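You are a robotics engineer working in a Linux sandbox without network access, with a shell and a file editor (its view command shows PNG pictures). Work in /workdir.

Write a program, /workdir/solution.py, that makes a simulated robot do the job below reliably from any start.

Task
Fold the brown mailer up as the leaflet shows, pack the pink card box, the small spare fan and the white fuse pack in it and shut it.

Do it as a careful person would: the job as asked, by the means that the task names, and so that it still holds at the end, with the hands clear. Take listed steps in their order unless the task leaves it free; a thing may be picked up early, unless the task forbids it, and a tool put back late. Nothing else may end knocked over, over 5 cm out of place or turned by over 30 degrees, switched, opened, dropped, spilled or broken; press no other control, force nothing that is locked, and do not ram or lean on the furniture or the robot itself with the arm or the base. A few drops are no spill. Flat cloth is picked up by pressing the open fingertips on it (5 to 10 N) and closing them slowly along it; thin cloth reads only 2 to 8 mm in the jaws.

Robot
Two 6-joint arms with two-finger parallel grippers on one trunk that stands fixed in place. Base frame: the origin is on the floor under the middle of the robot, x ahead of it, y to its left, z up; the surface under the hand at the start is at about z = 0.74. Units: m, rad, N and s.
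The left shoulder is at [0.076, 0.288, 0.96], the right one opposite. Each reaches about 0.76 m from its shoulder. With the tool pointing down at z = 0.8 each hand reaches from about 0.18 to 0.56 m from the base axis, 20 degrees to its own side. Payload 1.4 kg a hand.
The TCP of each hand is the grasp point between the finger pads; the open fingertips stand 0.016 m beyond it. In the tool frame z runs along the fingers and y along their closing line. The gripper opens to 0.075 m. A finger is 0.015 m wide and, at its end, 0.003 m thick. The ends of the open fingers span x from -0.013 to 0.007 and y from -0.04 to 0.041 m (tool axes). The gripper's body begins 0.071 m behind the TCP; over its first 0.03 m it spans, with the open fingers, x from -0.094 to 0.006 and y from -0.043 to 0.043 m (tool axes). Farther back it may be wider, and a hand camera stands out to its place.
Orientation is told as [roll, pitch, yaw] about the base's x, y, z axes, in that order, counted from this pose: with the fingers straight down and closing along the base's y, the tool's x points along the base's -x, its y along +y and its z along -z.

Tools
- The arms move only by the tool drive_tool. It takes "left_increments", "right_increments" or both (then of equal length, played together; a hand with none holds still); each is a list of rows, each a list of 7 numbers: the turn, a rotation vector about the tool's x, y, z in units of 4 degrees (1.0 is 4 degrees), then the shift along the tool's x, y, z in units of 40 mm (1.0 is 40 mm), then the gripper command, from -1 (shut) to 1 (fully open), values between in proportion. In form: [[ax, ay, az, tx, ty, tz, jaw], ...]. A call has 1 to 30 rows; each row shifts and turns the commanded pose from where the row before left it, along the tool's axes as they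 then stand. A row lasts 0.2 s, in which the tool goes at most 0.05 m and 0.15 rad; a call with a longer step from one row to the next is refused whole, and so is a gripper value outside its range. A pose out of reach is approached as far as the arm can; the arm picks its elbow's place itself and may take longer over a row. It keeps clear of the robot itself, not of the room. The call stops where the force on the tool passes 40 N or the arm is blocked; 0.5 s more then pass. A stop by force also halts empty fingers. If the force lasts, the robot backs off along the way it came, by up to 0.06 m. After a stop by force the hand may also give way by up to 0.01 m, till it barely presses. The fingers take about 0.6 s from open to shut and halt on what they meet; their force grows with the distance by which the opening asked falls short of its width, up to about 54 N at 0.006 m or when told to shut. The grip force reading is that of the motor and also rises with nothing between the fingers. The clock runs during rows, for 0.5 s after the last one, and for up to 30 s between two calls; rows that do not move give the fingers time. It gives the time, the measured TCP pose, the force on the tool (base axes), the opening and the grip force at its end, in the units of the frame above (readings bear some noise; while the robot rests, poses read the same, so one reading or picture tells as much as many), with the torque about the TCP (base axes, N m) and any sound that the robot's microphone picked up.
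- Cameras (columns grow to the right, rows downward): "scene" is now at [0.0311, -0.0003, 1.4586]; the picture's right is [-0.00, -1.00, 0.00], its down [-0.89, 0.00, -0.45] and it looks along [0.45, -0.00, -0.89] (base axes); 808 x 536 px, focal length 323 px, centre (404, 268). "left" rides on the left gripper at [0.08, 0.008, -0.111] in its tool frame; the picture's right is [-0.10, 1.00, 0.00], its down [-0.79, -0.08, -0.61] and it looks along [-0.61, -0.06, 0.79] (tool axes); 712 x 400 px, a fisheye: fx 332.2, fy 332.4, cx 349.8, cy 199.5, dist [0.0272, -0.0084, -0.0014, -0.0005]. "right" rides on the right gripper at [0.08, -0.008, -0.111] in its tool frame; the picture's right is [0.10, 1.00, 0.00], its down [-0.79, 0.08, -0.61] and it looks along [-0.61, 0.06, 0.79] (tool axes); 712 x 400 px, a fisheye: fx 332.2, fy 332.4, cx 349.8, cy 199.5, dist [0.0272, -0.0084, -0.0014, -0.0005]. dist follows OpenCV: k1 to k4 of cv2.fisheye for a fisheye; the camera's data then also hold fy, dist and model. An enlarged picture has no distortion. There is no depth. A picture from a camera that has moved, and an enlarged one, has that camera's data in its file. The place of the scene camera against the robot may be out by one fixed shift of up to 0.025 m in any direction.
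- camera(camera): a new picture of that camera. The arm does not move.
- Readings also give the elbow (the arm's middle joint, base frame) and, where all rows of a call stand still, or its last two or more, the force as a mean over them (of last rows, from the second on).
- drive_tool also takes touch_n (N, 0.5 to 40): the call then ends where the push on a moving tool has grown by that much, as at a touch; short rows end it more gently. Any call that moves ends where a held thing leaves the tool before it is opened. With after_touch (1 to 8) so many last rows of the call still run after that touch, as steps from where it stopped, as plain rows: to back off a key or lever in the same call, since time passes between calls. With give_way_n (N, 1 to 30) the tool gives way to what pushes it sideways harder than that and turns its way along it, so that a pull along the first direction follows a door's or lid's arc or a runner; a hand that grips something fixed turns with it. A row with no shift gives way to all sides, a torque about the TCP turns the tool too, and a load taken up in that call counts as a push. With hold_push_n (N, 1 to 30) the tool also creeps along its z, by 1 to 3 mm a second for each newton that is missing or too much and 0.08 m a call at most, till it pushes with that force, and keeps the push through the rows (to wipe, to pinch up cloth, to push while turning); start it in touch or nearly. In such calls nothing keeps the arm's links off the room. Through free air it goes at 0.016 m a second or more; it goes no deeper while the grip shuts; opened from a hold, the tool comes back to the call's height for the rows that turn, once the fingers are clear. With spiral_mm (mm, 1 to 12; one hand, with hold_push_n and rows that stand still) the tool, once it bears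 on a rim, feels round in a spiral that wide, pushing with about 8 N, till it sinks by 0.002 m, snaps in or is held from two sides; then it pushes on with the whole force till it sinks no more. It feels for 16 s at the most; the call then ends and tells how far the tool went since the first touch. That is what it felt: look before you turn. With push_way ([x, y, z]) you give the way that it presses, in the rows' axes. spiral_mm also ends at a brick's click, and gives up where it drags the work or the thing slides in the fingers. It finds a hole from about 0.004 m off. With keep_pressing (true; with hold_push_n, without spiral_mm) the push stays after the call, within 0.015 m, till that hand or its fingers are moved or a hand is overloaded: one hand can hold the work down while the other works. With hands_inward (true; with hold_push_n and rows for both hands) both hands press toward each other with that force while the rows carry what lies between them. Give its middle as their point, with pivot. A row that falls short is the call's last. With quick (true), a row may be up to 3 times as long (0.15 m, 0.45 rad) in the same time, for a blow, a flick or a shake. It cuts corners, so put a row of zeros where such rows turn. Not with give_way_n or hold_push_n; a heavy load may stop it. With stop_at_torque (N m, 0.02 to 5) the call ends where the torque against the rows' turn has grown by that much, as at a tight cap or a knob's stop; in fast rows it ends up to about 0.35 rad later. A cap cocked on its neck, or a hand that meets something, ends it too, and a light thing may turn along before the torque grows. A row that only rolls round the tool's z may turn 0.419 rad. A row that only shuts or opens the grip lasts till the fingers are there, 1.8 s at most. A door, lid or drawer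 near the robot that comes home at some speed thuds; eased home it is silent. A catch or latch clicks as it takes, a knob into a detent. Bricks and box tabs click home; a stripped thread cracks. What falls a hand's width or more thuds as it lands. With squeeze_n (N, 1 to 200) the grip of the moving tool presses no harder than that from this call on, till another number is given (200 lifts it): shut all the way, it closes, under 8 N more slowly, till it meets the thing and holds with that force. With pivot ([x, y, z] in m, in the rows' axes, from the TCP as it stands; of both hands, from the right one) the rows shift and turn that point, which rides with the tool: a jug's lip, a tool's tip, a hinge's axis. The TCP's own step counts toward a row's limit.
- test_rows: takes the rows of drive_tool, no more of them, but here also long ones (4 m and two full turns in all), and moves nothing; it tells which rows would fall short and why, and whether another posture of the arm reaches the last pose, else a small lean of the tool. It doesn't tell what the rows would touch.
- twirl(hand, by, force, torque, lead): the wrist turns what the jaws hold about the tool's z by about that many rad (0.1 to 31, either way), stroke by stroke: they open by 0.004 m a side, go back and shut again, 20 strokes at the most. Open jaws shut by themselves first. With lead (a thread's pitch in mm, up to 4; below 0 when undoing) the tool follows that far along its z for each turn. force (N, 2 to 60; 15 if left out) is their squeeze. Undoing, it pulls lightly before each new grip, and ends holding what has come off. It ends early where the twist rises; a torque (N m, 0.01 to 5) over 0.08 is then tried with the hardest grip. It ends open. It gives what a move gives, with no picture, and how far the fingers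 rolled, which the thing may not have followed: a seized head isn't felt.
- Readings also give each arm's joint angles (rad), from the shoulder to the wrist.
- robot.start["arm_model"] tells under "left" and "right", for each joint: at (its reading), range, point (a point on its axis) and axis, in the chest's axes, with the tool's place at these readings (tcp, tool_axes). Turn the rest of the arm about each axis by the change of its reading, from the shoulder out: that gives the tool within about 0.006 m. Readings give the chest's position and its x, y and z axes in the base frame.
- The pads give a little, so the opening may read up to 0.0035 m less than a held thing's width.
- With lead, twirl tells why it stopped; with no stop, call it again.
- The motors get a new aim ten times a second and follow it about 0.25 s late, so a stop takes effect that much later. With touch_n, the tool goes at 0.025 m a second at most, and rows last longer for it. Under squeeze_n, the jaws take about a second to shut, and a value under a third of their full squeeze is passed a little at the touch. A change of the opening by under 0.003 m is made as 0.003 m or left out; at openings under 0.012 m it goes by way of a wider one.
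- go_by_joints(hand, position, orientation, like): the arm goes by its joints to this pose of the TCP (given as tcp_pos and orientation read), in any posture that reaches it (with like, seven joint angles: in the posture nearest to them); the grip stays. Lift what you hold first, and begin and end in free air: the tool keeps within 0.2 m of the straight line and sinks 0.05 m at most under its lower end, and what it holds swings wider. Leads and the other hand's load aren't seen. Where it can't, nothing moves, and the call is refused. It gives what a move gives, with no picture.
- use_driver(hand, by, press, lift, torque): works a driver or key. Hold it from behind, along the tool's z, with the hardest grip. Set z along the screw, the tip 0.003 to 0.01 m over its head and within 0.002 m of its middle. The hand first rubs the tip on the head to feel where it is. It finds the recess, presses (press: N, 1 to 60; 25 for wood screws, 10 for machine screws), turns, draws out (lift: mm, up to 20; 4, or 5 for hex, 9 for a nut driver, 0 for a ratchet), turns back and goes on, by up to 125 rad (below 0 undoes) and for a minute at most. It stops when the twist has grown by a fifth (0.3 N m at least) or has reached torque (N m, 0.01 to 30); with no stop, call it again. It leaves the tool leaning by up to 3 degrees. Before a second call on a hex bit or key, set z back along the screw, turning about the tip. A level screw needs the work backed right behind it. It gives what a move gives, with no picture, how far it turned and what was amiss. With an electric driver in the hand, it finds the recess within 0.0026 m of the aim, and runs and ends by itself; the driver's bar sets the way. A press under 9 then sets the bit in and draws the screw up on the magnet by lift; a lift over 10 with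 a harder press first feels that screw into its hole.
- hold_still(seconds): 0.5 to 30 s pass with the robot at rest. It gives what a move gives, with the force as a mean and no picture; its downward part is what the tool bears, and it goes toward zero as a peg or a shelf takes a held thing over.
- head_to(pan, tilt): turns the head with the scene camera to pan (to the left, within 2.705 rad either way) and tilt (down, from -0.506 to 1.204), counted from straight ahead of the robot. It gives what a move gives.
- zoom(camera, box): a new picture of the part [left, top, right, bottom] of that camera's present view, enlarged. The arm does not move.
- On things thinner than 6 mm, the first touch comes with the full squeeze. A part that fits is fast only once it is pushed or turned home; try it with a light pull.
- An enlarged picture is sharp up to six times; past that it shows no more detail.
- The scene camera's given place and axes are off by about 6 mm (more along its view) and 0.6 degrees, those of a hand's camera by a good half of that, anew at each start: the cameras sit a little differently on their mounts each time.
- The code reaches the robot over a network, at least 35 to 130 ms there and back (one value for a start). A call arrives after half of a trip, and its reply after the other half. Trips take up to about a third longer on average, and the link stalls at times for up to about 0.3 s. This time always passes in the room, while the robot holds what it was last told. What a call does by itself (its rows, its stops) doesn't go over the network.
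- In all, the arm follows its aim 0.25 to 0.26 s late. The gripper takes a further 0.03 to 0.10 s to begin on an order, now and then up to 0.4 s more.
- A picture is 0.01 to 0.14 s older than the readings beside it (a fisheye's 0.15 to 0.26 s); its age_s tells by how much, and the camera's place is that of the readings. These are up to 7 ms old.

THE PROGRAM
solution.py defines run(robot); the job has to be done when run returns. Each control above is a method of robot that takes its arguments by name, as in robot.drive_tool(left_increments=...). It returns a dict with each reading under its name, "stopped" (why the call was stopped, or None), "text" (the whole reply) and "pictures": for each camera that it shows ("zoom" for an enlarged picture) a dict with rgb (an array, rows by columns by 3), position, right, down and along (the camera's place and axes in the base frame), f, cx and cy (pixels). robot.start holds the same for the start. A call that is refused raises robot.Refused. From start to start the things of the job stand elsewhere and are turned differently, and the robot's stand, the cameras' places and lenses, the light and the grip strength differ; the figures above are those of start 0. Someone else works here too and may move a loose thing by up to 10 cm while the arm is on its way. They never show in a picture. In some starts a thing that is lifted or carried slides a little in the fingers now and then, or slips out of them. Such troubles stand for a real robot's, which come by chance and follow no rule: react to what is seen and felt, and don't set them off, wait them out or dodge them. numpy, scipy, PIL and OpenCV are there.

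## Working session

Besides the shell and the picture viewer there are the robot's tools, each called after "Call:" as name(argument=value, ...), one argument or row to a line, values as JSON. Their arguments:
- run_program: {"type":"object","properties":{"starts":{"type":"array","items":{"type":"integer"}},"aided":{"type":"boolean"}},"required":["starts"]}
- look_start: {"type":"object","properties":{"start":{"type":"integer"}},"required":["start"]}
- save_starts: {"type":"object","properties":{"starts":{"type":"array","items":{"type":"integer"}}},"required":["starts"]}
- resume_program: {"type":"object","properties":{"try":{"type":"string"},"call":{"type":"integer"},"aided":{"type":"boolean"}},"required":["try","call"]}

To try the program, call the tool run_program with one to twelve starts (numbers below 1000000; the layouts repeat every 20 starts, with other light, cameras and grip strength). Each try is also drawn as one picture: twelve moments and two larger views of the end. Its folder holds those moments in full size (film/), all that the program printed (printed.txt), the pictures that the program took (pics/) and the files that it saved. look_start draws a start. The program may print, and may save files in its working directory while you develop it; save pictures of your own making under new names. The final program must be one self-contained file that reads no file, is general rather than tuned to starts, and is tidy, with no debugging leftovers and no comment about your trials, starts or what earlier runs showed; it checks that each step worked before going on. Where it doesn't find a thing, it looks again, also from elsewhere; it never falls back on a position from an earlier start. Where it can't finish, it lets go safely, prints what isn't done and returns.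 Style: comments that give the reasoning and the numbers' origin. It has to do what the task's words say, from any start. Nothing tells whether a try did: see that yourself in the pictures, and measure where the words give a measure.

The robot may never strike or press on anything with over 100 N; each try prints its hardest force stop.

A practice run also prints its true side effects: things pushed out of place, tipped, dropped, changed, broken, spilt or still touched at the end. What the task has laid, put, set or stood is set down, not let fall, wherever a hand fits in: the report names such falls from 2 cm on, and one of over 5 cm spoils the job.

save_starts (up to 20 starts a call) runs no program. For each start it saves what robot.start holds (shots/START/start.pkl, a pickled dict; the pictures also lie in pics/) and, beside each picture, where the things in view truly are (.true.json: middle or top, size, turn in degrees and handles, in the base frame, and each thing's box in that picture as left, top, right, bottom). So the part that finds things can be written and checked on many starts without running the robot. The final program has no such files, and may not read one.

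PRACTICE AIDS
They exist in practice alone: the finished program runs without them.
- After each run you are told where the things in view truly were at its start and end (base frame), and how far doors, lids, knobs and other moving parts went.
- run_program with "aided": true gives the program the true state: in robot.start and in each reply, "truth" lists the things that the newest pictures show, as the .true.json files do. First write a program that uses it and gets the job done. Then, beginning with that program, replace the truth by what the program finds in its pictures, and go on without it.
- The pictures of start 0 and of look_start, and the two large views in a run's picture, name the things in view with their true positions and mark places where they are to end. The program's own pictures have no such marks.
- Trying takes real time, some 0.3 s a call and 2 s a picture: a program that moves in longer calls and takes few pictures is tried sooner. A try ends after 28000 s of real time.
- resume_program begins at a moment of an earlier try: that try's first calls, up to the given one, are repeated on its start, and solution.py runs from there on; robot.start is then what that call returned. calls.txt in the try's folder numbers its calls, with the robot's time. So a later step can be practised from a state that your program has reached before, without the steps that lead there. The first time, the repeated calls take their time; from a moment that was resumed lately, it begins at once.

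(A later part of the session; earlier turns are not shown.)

```bash
cd /workdir; grep drive runs/066_start12/log.txt | cut -c1-260
```

```text
  drive 912.8 {'right': 30} None l [ 34.1 -20.3  32.3] [ -9.6 -12.5   0.8] r [-5.4 -1.3  1.8] [0.5 1.5 1. ] | right joints allow a turn about the tool's z of: [1.571, -2.618]
  drive 915.4 {'right': 10} None l [ 34.1 -20.3  32.3] [ -9.6 -12.5   0.8] r [-5.  -2.4  1.2] [-0.1  1.2  1. ] | right joints allow a turn about the tool's z of: [1.222, -0.698]
  drive 919.5 {'right': 13} {'squeeze_n': 200} l [ 34.1 -20.3  32.3] [ -9.6 -12.5   0.8] r [-5.1 -2.4  2.6] [-1.4  0.7 -0.1] | right joints allow a turn about the tool's z of: [1.222, -0.698]
  drive 922.3 {'left': 10} {'squeeze_n': 200} l [17.8 -6.9 29.3] [-5.7 -8.3  1.4] r [2.1 2.  7.3] [ 0.3 -1.4 -0.4] | left joints allow a turn about the tool's z of: [0.698, -3.491]
  drive 923.9 {'left': 5} None l [16.6 -8.7 23.7] [ -7.8 -10.6   1.1] r [2.1 1.9 7.1] [ 0.3 -1.4 -0.4] | left joints allow a turn about the tool's z of: [0.524, -3.491]
  drive 930.6 {'left': 30} None l [ 14.1  -2.9 -14. ] [ -9.3 -13.4  -0.8] r [1.7 1.5 6.5] [ 0.1 -1.1 -0.3] | left joints allow a turn about the tool's z of: [1.571, -2.793]
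  drive 931.4 {'left': 1} None l [ 13.7  -2.1 -15.1] [ -8.9 -13.4  -0.6] r [1.6 1.5 6.4] [ 0.1 -1.1 -0.3] | left joints allow a turn about the tool's z of: [1.571, -2.793]
  drive 935.0 {'right': 15} None l [ 13.9  -2.1 -15.2] [ -8.9 -13.4  -0.4] r [0.5 0.5 6.2] [-0.6 -1.  -0.1] | right joints allow a turn about the tool's z of: [1.92, -2.269]
  drive 937.3 {'right': 6} None l [ 13.7  -2.2 -15.3] [ -8.9 -13.4  -0.4] r [48.2 17.1 39.4] [  6.1 -18.2  -0.9] | right joints allow a turn about the tool's z of: [1.92, -2.269]
  drive 944.4 {'left': 30} None l [11.  -4.8 33.1] [ -8.1 -11.5   0.5] r [47.8 17.7 39. ] [  6.1 -18.2  -0.8] | left joints allow a turn about the tool's z of: [1.745, -2.443]
  drive 947.9 {'left': 15} None l [ 25.9 -10.1  54.6] [ -8.  -12.6   0.7] r [47.8 17.7 39. ] [  6.1 -18.2  -0.8] | left joints allow a turn about the tool's z of: [1.92, -2.269]
  drive 949.1 {'left': 3} None l [ 30.  -13.3  63.5] [ -9.9 -13.2  -0.2] r [47.8 17.7 39. ] [  6.1 -18.2  -0.8] | left joints allow a turn about the tool's z of: [2.094, -2.094]
```

```bash
cd /workdir && ls && wc -l src/*.py && cat mk.sh && cat ed.py && cat src/exp.py && cat src/dev.py
```

```text
cal.pkl
cal2.py
cal3.pkl
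cal3.py
cal4.py
cal5.py
calfix.py
chk.py
chk0.py
d1.py
d2.py
d_.py
dev.py
e_.py
ed.py
ex0.py
exp.py
exp_close.py
geo.py
kin.py
last.sh
lay.pkl
lib1.py
mk.sh
model.py
motion.py
o1.txt
o2.txt
off.py
old
opt.py
pack.py
pics
plan0.py
runs
s1.py
s2.py
s3.py
s4.py
s5.py
see.py
shots
sim.py
solution.py
src
start0
steps.py
t1.py
t2.py
t3.py
t4.py
t_.py
v1
vdev.py
vis0.py
    63 src/dev.py
    12 src/exp.py
   190 src/p1_kin.py
   164 src/p2_model.py
   242 src/p3_see.py
   275 src/p4_motion.py
   203 src/p5_cell.py
   180 src/p6_slide.py
   521 src/p7_fold.py
   154 src/p8_pack.py
    55 src/p9_job.py
  2059 total
# sh mk.sh [run_start mark]  -> dev build of solution.py; with a mark embeds that checkpoint and prints the call to resume from
cat src/p[1-9]*.py src/dev.py src/exp.py > solution.py
if [ -n "$2" ]; then d=$(ls -d runs/$1*); python3 - $d $2 <<'P'
import sys,zlib,base64
d,m=sys.argv[1:]; t=[float(l.split()[2]) for l in open(d+'/log.txt') if l.startswith('MARK '+m+' ')][0]
open('solution.py','a').write("CK=%r\n"%base64.b64encode(zlib.compress(open(f'{d}/ck_{m}.pkl','rb').read())).decode())
print(d,min(((abs(float(l.split()[1])-t),l.strip()) for l in open(d+'/calls.txt') if 'hold_still' in l))[1])
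P
fi
def sub(f,a,b):
    s=open(f).read(); assert s.count(a)==1,(f,a,s.count(a)); open(f,'w').write(s.replace(a,b))
def cut(f,a,z,b):
    s=open(f).read(); i=s.index(a); j=len(s) if z is None else s.index(z,i); open(f,'w').write(s[:i]+b+s[j:])
K,M,S,O,C,L,F,P,J,D=['src/'+n for n in ('p1_kin.py','p2_model.py','p3_see.py','p4_motion.py','p5_cell.py','p6_slide.py','p7_fold.py','p8_pack.py','p9_job.py','dev.py')]
STOP = True
_d = Body.drive
def drive(s, paths, options=None):
    r = _d(s, paths, options)
    say('  drive', NOW['t'], {h: len(p) for h, p in paths.items()}, options, *[f"{h[0]} {a.measured[0]-a.sent[0]} {100*rotvec(a.measured[1]@a.sent[1].T)}" for h, a in s.arms.items()], '|', ' / '.join(l[:150] for l in r['text'].split('\n') if not re.match(r'(left|right)_|time|chest|head', l))[:260])
    if NOW['t'] > 948: raise SystemExit
    return r
Body.drive = drive
def run(robot):
    job = Job(Spy(robot)); job.resume()
    try: job.do(6)
    except SystemExit: pass
import pickle, sys, time, base64, zlib, traceback
np.set_printoptions(precision=1, suppress=True, linewidth=200)
def say(*a):
    with open('log.txt', 'a') as f: print(*a, file=f)
TN = {'front wall': 'front', 'back wall': 'back', 'lid': 'lid', 'tuck flap': 'tuck'}
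for _n, _w in (('R', 'right'), ('L', 'left')): TN.update({_w+' front ear': 'front_ear'+_n, _w+' back ear': 'back_ear'+_n, _w+' outer wall': 'outer'+_n, _w+' wall top': 'top'+_n, _w+' inner wall': 'inner'+_n, _w+' lid wing': 'wing'+_n})
TRUE = {}; THINGS = {}; SHOWN = {}; NOW = dict(t=0, pic=0)
class Spy:
    def __init__(s, robot): s.r = robot; s.start = dict(robot.start); s.start['pictures'] = {**{h: dict(position=(0, 0, 0), right=(1, 0, 0), down=(0, 1, 0), along=(0, 0, 1)) for h in SIDE}, **(robot.start.get('pictures') or {})}; s.Refused = robot.Refused; s.got(robot.start)
    def got(s, r):
        NOW['t'] = r.get('time', NOW['t'])
        for t in r.get('truth', []):
            n = t['name'].replace('brown mailer ', ''); THINGS[n] = t
            if n in TN: TRUE[TN[n]] = t['now']
            if n == 'brown mailer': TRUE.update(x=1000*t['centre'][0], y=1000*t['centre'][1], z=1000*t['centre'][2]-741.4, yaw=t['yaw'], tilt=t['tilt'])
        odd = [l for l in r.get('text', '').split('\n') if any(k in l for k in ('heard', 'stopped in', 'out of reach'))]
        if odd: say('   NOTE', *[l[:160] for l in odd])
        return r
    def __getattr__(s, n):
        def call(**k):
            r = s.got(getattr(s.r, n)(**k))
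            if r.get('pictures'): NOW['pic'] += 1; pickle.dump((NOW['pic'], NOW['t'], n, k, dict(TRUE), {a: b for a, b in THINGS.items() if a not in TN}), open('truth.pkl', 'ab'))
            return r
        return call
def short(k): return k.replace('front_ear', 'fe').replace('back_ear', 'be')
def _rep(s, tag, *hs, f=0, frame=None):
    fr = frame or (s.box if s.mailer else WORLD); o = f"{NOW['t']:.0f} {tag} "
    for h in hs: a = s.arms[h]; o += f"{h[0]}{np.round(fr.local(a.tip(f))).astype(int).tolist()} g{a.opening:.1f} F{np.round(a.force@fr.R).astype(int).tolist()} ".replace(', ', ',')
    ch = {k: round(v) for k, v in TRUE.items() if abs(SHOWN.get(k, 0)-v) >= 1.5}; SHOWN.update(ch)
    say(o+' '.join(f'{short(k)}={v}' for k, v in ch.items()))
def _seen(s, wrong, state, sure, found):
    say(f"   seen #{NOW['pic']} wrong{wrong:.0f} n{found.sum()} "+' '.join(f"{short(k)}={state[k]:.0f}({wrap(state[k]-TRUE.get(k, state[k])):+.1f}~{v:.1f})" for k, v in sure.items()))
def _check(s, paths):
    n = max(map(len, paths.values())); g = []
    for k in sorted(set(list(range(0, n, 3))+[n-1])):
        S = {h: s.arms[h].spheres(paths[h][k] if h in paths else None) for h in SIDE}
        g.append((clearance(S['left'], (), S['right']), min(clearance(a, [STAND]) for a in S.values()), min(clearance(a, s.table.solids()[2:]) for a in S.values())))
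    g = np.min(g, 0)
    if g.min() < 10: say('   TIGHT hands,stand,leaflet', np.round(g))
def _calibrated(s, sights, fit, usual):
    r = fit.fun[39:].reshape(-1, 6); x = fit.x*usual
    say('CAL cost', round(fit.cost), len(r), 'worst rms', np.sort(np.sqrt((r**2).mean(1)))[-4:], 'blank err', [round(float(wrap(s.mailer[k]-TRUE.get(k, 0))), 1) for k in ('x', 'y', 'yaw')])
def _plain(o):
    if isinstance(o, Frame): return ('Frame', o.origin, o.R)
    return o
def _mark(s, name):
    s.wait(0.5); say('MARK', name, NOW['t'])
    d = {k: v for k, v in s.__dict__.items() if k not in ('robot', 'arms', 'items', 'scene', 'carried', 'hold', 'table', 'troubles')}; d['hold'] = s.hold and s.hold.__dict__
    pickle.dump((d, {h: {k: _plain(v) for k, v in a.__dict__.items()} for h, a in s.arms.items()}, [(i.pose, i.floor) for i in s.items], TRUE, (s.table.edge, s.table.ends, s.table.leaflet[0].corners)), open(f'ck_{name}.pkl', 'wb'))
def _resume(s):
    d, A, poses, T, tab = pickle.loads(zlib.decompress(base64.b64decode(CK))); s.__dict__.update(d); TRUE.update(T)
    for h, a in s.arms.items(): a.__dict__.update({k: Frame(*v[1:]) if isinstance(v, tuple) and isinstance(v[0], str) else v for k, v in A[h].items()})
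    for i, p in zip(s.items, poses): i.pose, i.floor = p
    if s.hold: h = Hold.__new__(Hold); h.__dict__.update(s.hold); s.hold = h
    s.table = Table.__new__(Table); s.table.edge, s.table.ends = tab[:2]; s.table.leaflet = prism(tab[2][:, :2], TABLE, 1100)
    s.overview()
Body.rep, Body.seen, Body.check, Body.calibrated, Body.mark, Body.resume = _rep, _seen, _check, _calibrated, _mark, _resume
CK = None
def _found(s, item, pose=0):
    T = THINGS.get(item.name); p = item.pose if isinstance(pose, int) else pose
    if p is None or not T: return say('   item', item.colour, p)
    say('   item', item.colour, p, 'err', p[:2]-1000*np.array(T['centre'][:2]), round(wrap(p[2]-T['yaw'], 90), 1), 'true z', round(1000*T['centre'][2]-748, 1), 'tilt', T['tilt'], 'in box', s.box.local(1000*np.array(T['centre']))[:2] if item.floor else '')
Body.found = _found; STOP = False; LAST = 99
```

```bash
cd /workdir && cat src/p4_motion.py
```

```text
# ------------------------------------------------------------------------------------------ moving

FRICTION_LAG = vec(5, 15, 10, 10, 9, 8)*1e-3  # how far (rad) each joint stays behind its command
STIFFNESS = vec(80, 80, 80, 10, 10, 10)  # N m per rad, from pressing on the table
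BACKLASH = 0.0034  # the first joint has this much play (rad) that its reading does not show
SAG = vec(0, 3.5, 9, 8.5, 0, 0)*1e-3  # nor do the readings show how far (rad) the arm's weight bends the joints
NO_FORCE = np.zeros(3)


def tip_offset(finger, gap):
    """From the TCP to one fingertip (1 or -1, along the tool's y) or to the point between the tips (0)."""
    return vec(0, finger*(max(gap, 0)/2 + 1.5), 16)


class Arm:
    """Turns paths of the true fingertips, with the force that they are to exert, into rows for drive_tool."""

    def __init__(self, hand, start):
        self.hand, self.gap, self.trail, self.unsure = hand, 75., [], False
        self.set_errors(*np.zeros((3, 6)))
        self.read(start)
        self.mount = Frame(*self.measured).inverted().times(told_camera(start['pictures'][hand]))
        self.restart(self.measured)

    def set_errors(self, offset, base, camera):
        """Each joint's offset, and how the arm's foot and its camera sit off their given places."""
        R = turn(base[3:])
        self.offset, self.camera_error = offset, camera
        self.base = Frame(shoulder(self.hand) + base[:3] - R @ shoulder(self.hand), R)

    def read(self, reply):
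        R = Rotation.from_euler('xyz', reply[self.hand + '_orientation']).as_matrix() @ DOWN
        self.measured = (1000*np.array(reply[self.hand + '_tcp_pos']), R)
        self.opening = 1000*reply[self.hand + '_opening']
        self.force = -np.array(reply[self.hand + '_force'])

    def restart(self, sent):
        """Plan on from where the arm is, and from the pose that the robot now takes as its command."""
        self.sent, self.push = sent, NO_FORCE
        self.goal = self.actual()
        self.q = self.solve(*self.goal)
        self.lag = inverse(self.hand, *self.sent) - inverse(self.hand, *self.measured)

    def joint_error(self, q):
        return self.offset + SAG*weight_load(self.hand, q)

    def solve(self, p, R):
        return inverse(self.hand, self.base.local(p), self.base.R.T @ R)

    def spare(self, p, R):
        """How far (rad) the joints' readings stay from their limits at a true pose of the TCP."""
        return margin(self.solve(p, R) - self.offset)

    def reach(self, tip, R):
        return self.spare(tip - 16*R[:, 2], R)

    def miss(self, p, R):
        """By how much (mm) the joints' limits keep the TCP from a pose."""
        q = within_limits(self.solve(p, R) - self.offset) + self.offset
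        return np.linalg.norm(self.base.point(forward(self.hand, q)[0]) - p)

    def joints(self, measured=None):
        """The joint readings for a measured pose, less the play of the first joint."""
        q = inverse(self.hand, *(measured or self.measured))
        q[0] -= BACKLASH*np.clip((inverse(self.hand, *self.sent)[0] - q[0])/FRICTION_LAG[0], -1, 1)
        return q

    def actual(self, q=None):
        q = self.joints() if q is None else q
        p, R = forward(self.hand, q + self.joint_error(q))
        return self.base.point(p), self.base.R @ R

    def camera(self, q):
        return Frame(*self.actual(q)).times(self.mount.nudged(self.camera_error))

    def tip(self, finger=0):
        p, R = self.actual()
        return p + R @ tip_offset(finger, self.opening)

    def spheres(self, step=None):
        p, R, gap = (*self.goal, self.gap) if step is None else step[:3]
        return arm_spheres(self.hand, inverse(self.hand, p, R), gap)

    def compliance(self, tip, R):
        """The matrix that turns a force on the fingertips into their give (mm)."""
        _, _, P, A = chain(self.hand, inverse(self.hand, tip - 16*R[:, 2], R))
        levers = np.cross(A, tip - P)
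        return levers.T @ (levers/STIFFNESS[:, None])/1000

    def shortfall(self, way):
        """The force along a direction that would make up for what the tips lag behind their goal."""
        p, R = self.goal
        tip = p + 16*R[:, 2]
        return (tip - self.tip()) @ way/(way @ self.compliance(tip, R) @ way)

    def plan(self, ways, frame):
        """A path of (TCP, axes, gap, force, finger), one entry for each row, through the waypoints.

        A waypoint may give: p (the tip's place) or by (its shift), R, gap (below 0 grips), F (the force
        to exert), f (which fingertip is meant), frame, step (mm a row) or n (rows), and joints (go
        there by the joints instead of straight). What it does not give stays as it is.
        """
        path, (p, R), gap, force, finger = [], self.goal, self.gap, self.push, 0
        for way in ways:
            at = way.get('frame', frame)
            mirror = round(np.linalg.det(at.R))
            finger = mirror*way['f'] if 'f' in way else finger
            tip = p + R @ tip_offset(finger, gap)
            to = at.point(way['p']) if 'p' in way else tip + at.R @ way.get('by', (0, 0, 0))
            to_R, to_gap = at.R @ way['R']*(1, mirror, 1) if 'R' in way else R, way.get('gap', gap)
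            to_force = at.R @ way['F'] if 'F' in way else force
            if way.get('joints'):
                q = inverse(self.hand, p, R)
                change = inverse(self.hand, to - to_R @ tip_offset(finger, to_gap), to_R) - q
                # No row then shifts by over 36 mm or turns by over 0.12 rad, well within the robot's limits.
                n = int(max(abs(change) @ (600, 600, 520, 290, 200, 90)/45, abs(change).sum()/0.2)) + 1
                while True:
                    poses = [forward(self.hand, q + change*k/n) for k in range(n + 1)]
                    if all(np.linalg.norm(a[0] - b[0]) < 36 and np.linalg.norm(rotvec(a[1].T @ b[1])) < 0.11
                           for a, b in zip(poses, poses[1:])):
                        break
                    n += 1 + n//5
                path += [(*pose, to_gap, to_force, finger) for pose in poses[1:]]
            else:
                spin = rotvec(R.T @ to_R)
                n = way.get('n', max(np.linalg.norm(to - tip)/way.get('step', 20), np.linalg.norm(spin)/0.09, 1))
                # The soft wrist turns by about 0.025 rad for each newton, so forces are built up in steps too.
                n = int(np.ceil(max(n, np.linalg.norm(to_force - force)/2.5) - 1e-6))
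                for k in np.arange(1, n + 1)/n:
                    Rk, gap_k = R @ turn(spin*k), gap + (to_gap - gap)*k if finger else to_gap
                    path.append((tip + (to - tip)*k - Rk @ tip_offset(finger, gap_k), Rk, gap_k,
                                 force + (to_force - force)*k, finger))
            p, R, gap, force = path[-1][:4]
        return path

    def rows(self, path):
        """Each command leads the wanted joint angles by their friction lag and by their give under the force."""
        rows, self.trail = [], []
        for p, R, gap, force, finger in path:
            q = self.solve(p, R)
            _, _, P, A = chain(self.hand, q)
            give = np.cross(A, p + R @ tip_offset(finger, gap) - P) @ force/1000/STIFFNESS
            self.lag = np.clip(self.lag + 2*(q + give - self.q), -FRICTION_LAG, FRICTION_LAG)
            self.q = q + give
            p0, R0 = self.sent
            p1, R1 = forward(self.hand, within_limits(q - self.joint_error(q) + self.lag + give))
            spin, shift = rotvec(R0.T @ R1), R0.T @ (p1 - p0)
            # A row beyond 50 mm or 0.15 rad would be refused; the next row makes up for what is cut off.
            cut = max(1, np.linalg.norm(shift)/49, np.linalg.norm(spin)/0.148)
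            rows.append([*np.degrees(spin/cut)/4, *shift/cut/40, np.clip(gap/37.5 - 1, -1, 1)])
            self.sent = (p0 + R0 @ shift/cut, R0 @ turn(spin/cut))
            self.trail.append(self.sent)
            self.goal, self.gap, self.push = (p, R), gap, force
        return np.array(rows).tolist()


def other_hand(hand):
    return 'left' if hand == 'right' else 'right'


class Body:
    """Both arms, and what they have to keep clear of."""

    def __init__(self, robot):
        self.robot, self.sounds = robot, []
        self.arms = {hand: Arm(hand, robot.start) for hand in SIDE}
        self.table, self.mailer, self.items, self.carried = None, None, things_to_pack(), None

    def obstacles(self, but=None):
        things = [item.solid() for item in self.items if item.pose is not None and item is not but]
        return self.table.solids() + things + (mailer_solids(self.mailer) if self.mailer else [])

    def parked(self, hand):
        """Out of the scene camera's view of the table. The hand reaches 60 mm farther out than its tips."""
        return dict(p=vec(215, SIDE[hand]*np.clip(self.table.ends[hand] - 80, 380, 470), 950), R=DOWN, frame=WORLD)

    def note(self, reply):
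        for arm in self.arms.values():
            arm.read(reply)
        self.sounds += re.findall(r'heard: (.*)', reply['text'])
        return reply

    def wait(self, seconds):
        self.note(self.robot.hold_still(seconds=seconds))

    def move(self, frame, options=None, **ways):
        """Takes one hand or both through their waypoints (see Arm.plan); options go to drive_tool."""
        paths = {hand: self.arms[hand].plan(way, frame) for hand, way in ways.items()}
        count = max(map(len, paths.values()))
        for hand, path in paths.items():
            path += [path[-1]]*(count - len(path))
            if max(self.arms[hand].miss(*step[:2]) for step in path) > 12:
                raise Trouble(f'a place is beyond the reach of the {hand} arm')
        self.check(paths)  #D
        done = 0
        while done < count:
            reply = self.drive({hand: path[done:done + 30] for hand, path in paths.items()}, options)
            if 'out of reach' in reply['text']:
                # The call has ended at that row, with the command somewhat short of it. Parking sets it anew.
                row = int(re.search(r'out of reach.*?row (\d+)', reply['text'])[1])
                for arm in map(self.arms.get, paths):
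                    arm.restart(arm.trail[row - 1])
                    arm.unsure = True
                raise Trouble('an arm came too near the robot itself')
            if not reply['stopped']:
                done += 30
                continue
            for arm in map(self.arms.get, paths):
                arm.restart(arm.measured)  # this is what a stop makes of the robot's command
            if 'left the tool' not in reply['stopped'] or self.carried:
                raise Trouble(reply['stopped'].split(';')[0])
            # Card that bends in the jaws can pass for lost. The force is built up again and the move goes on;
            # a true loss shows at the next look.
            done += int(re.search(r'row (\d+)', reply['stopped'])[1]) - 1
            self.drive({hand: [(p, R, gap, force*k, finger) for k in np.linspace(0, 1, 7)]
                        for hand, path in paths.items() for p, R, gap, force, finger in [path[max(done - 1, 0)]]})

    def drive(self, paths, options=None):
        rows = {hand + '_increments': self.arms[hand].rows(path) for hand, path in paths.items()}
        return self.note(self.robot.drive_tool(**rows, **(options or {})))

    def route(self, hand, frame, goal, enough=25):
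        """Waypoints to a goal through free air: the simplest of many routes that keeps clear, or else the clearest."""
        arm, solids, other = self.arms[hand], self.obstacles(), self.arms[other_hand(hand)].spheres()
        goal = {'gap': arm.gap, 'frame': frame, **goal, 'F': NO_FORCE, 'joints': True}
        (p, R0), (q, R1, *_) = arm.goal, arm.plan([dict(goal, joints=False, n=1)], frame)[-1]
        tight = min(arm.spare(p, R0), 0.03) - 0.015

        def room(step):
            return clearance(arm.spheres(step), solids, other) if arm.spare(*step[:2]) > tight else -1000

        def via(tcp, R):
            return dict(goal, p=tcp + R @ tip_offset(0, 0), R=R, f=0, frame=WORLD)

        def routes():
            yield []
            aside = vec(-30, 70*SIDE[hand], 40)
            for d0, d1 in [(60*UP, 60*UP), (-60*R0[:, 2], -60*R1[:, 2]), (aside, aside), (130*UP, 130*UP)]:
                yield from ([via(q + d1, R1)], [via(p + d0, R0)], [via(p + d0, R0), via(q + d1, R1)])
            yield [dict(goal, **self.parked(hand))]
            for d0, d1 in np.random.default_rng(0).normal((-20, 40*SIDE[hand], 60), 55, (25, 2, 3)):
                yield from ([via(p + d0, R0), via(q + d1, R1)], [via(p + d0, R0), dict(goal, **self.parked(hand))])

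        # Next to the start and the goal a route cannot be clearer than they are themselves.
        enough = min(enough, clearance(arm.spheres(), solids, other) - 2, room((q, R1, goal['gap'])) - 2)
        best = (-np.inf, None)
        for vias in routes():
            if all(arm.reach(way['p'], way['R']) > 0.05 for way in vias):
                least = np.inf
                for step in arm.plan(vias + [goal], frame):
                    least = min(least, room(step))
                    if least <= best[0]:
                        break
                best = max(best, (least, vias), key=lambda route: route[0])
                if best[0] >= enough:
                    break
        if best[0] < min(enough, 12): say('   CLOSE', hand, round(best[0]), round(enough), len(best[1]))  #D
        if best[0] < min(enough - 6, 3) or enough < -500:
            raise Trouble(f'the {hand} arm finds no free way')
        return best[1] + [goal]

    def travel(self, hand, frame, goal):
        self.move(frame, **{hand: self.route(hand, frame, goal)})

    def park(self, *hands):
        for hand in hands or SIDE:
            arm = self.arms[hand]
            if np.linalg.norm(arm.goal[0] + 16*arm.goal[1][:, 2] - self.parked(hand)['p']) > 15:
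                self.travel(hand, WORLD, self.parked(hand))
            if arm.unsure:
                angles = Rotation.from_matrix(arm.sent[1] @ DOWN).as_euler('xyz')
                self.note(self.robot.go_by_joints(hand=hand, position=(arm.sent[0]/1000).tolist(),
                                                  orientation=angles.tolist()))
                arm.unsure = False
```

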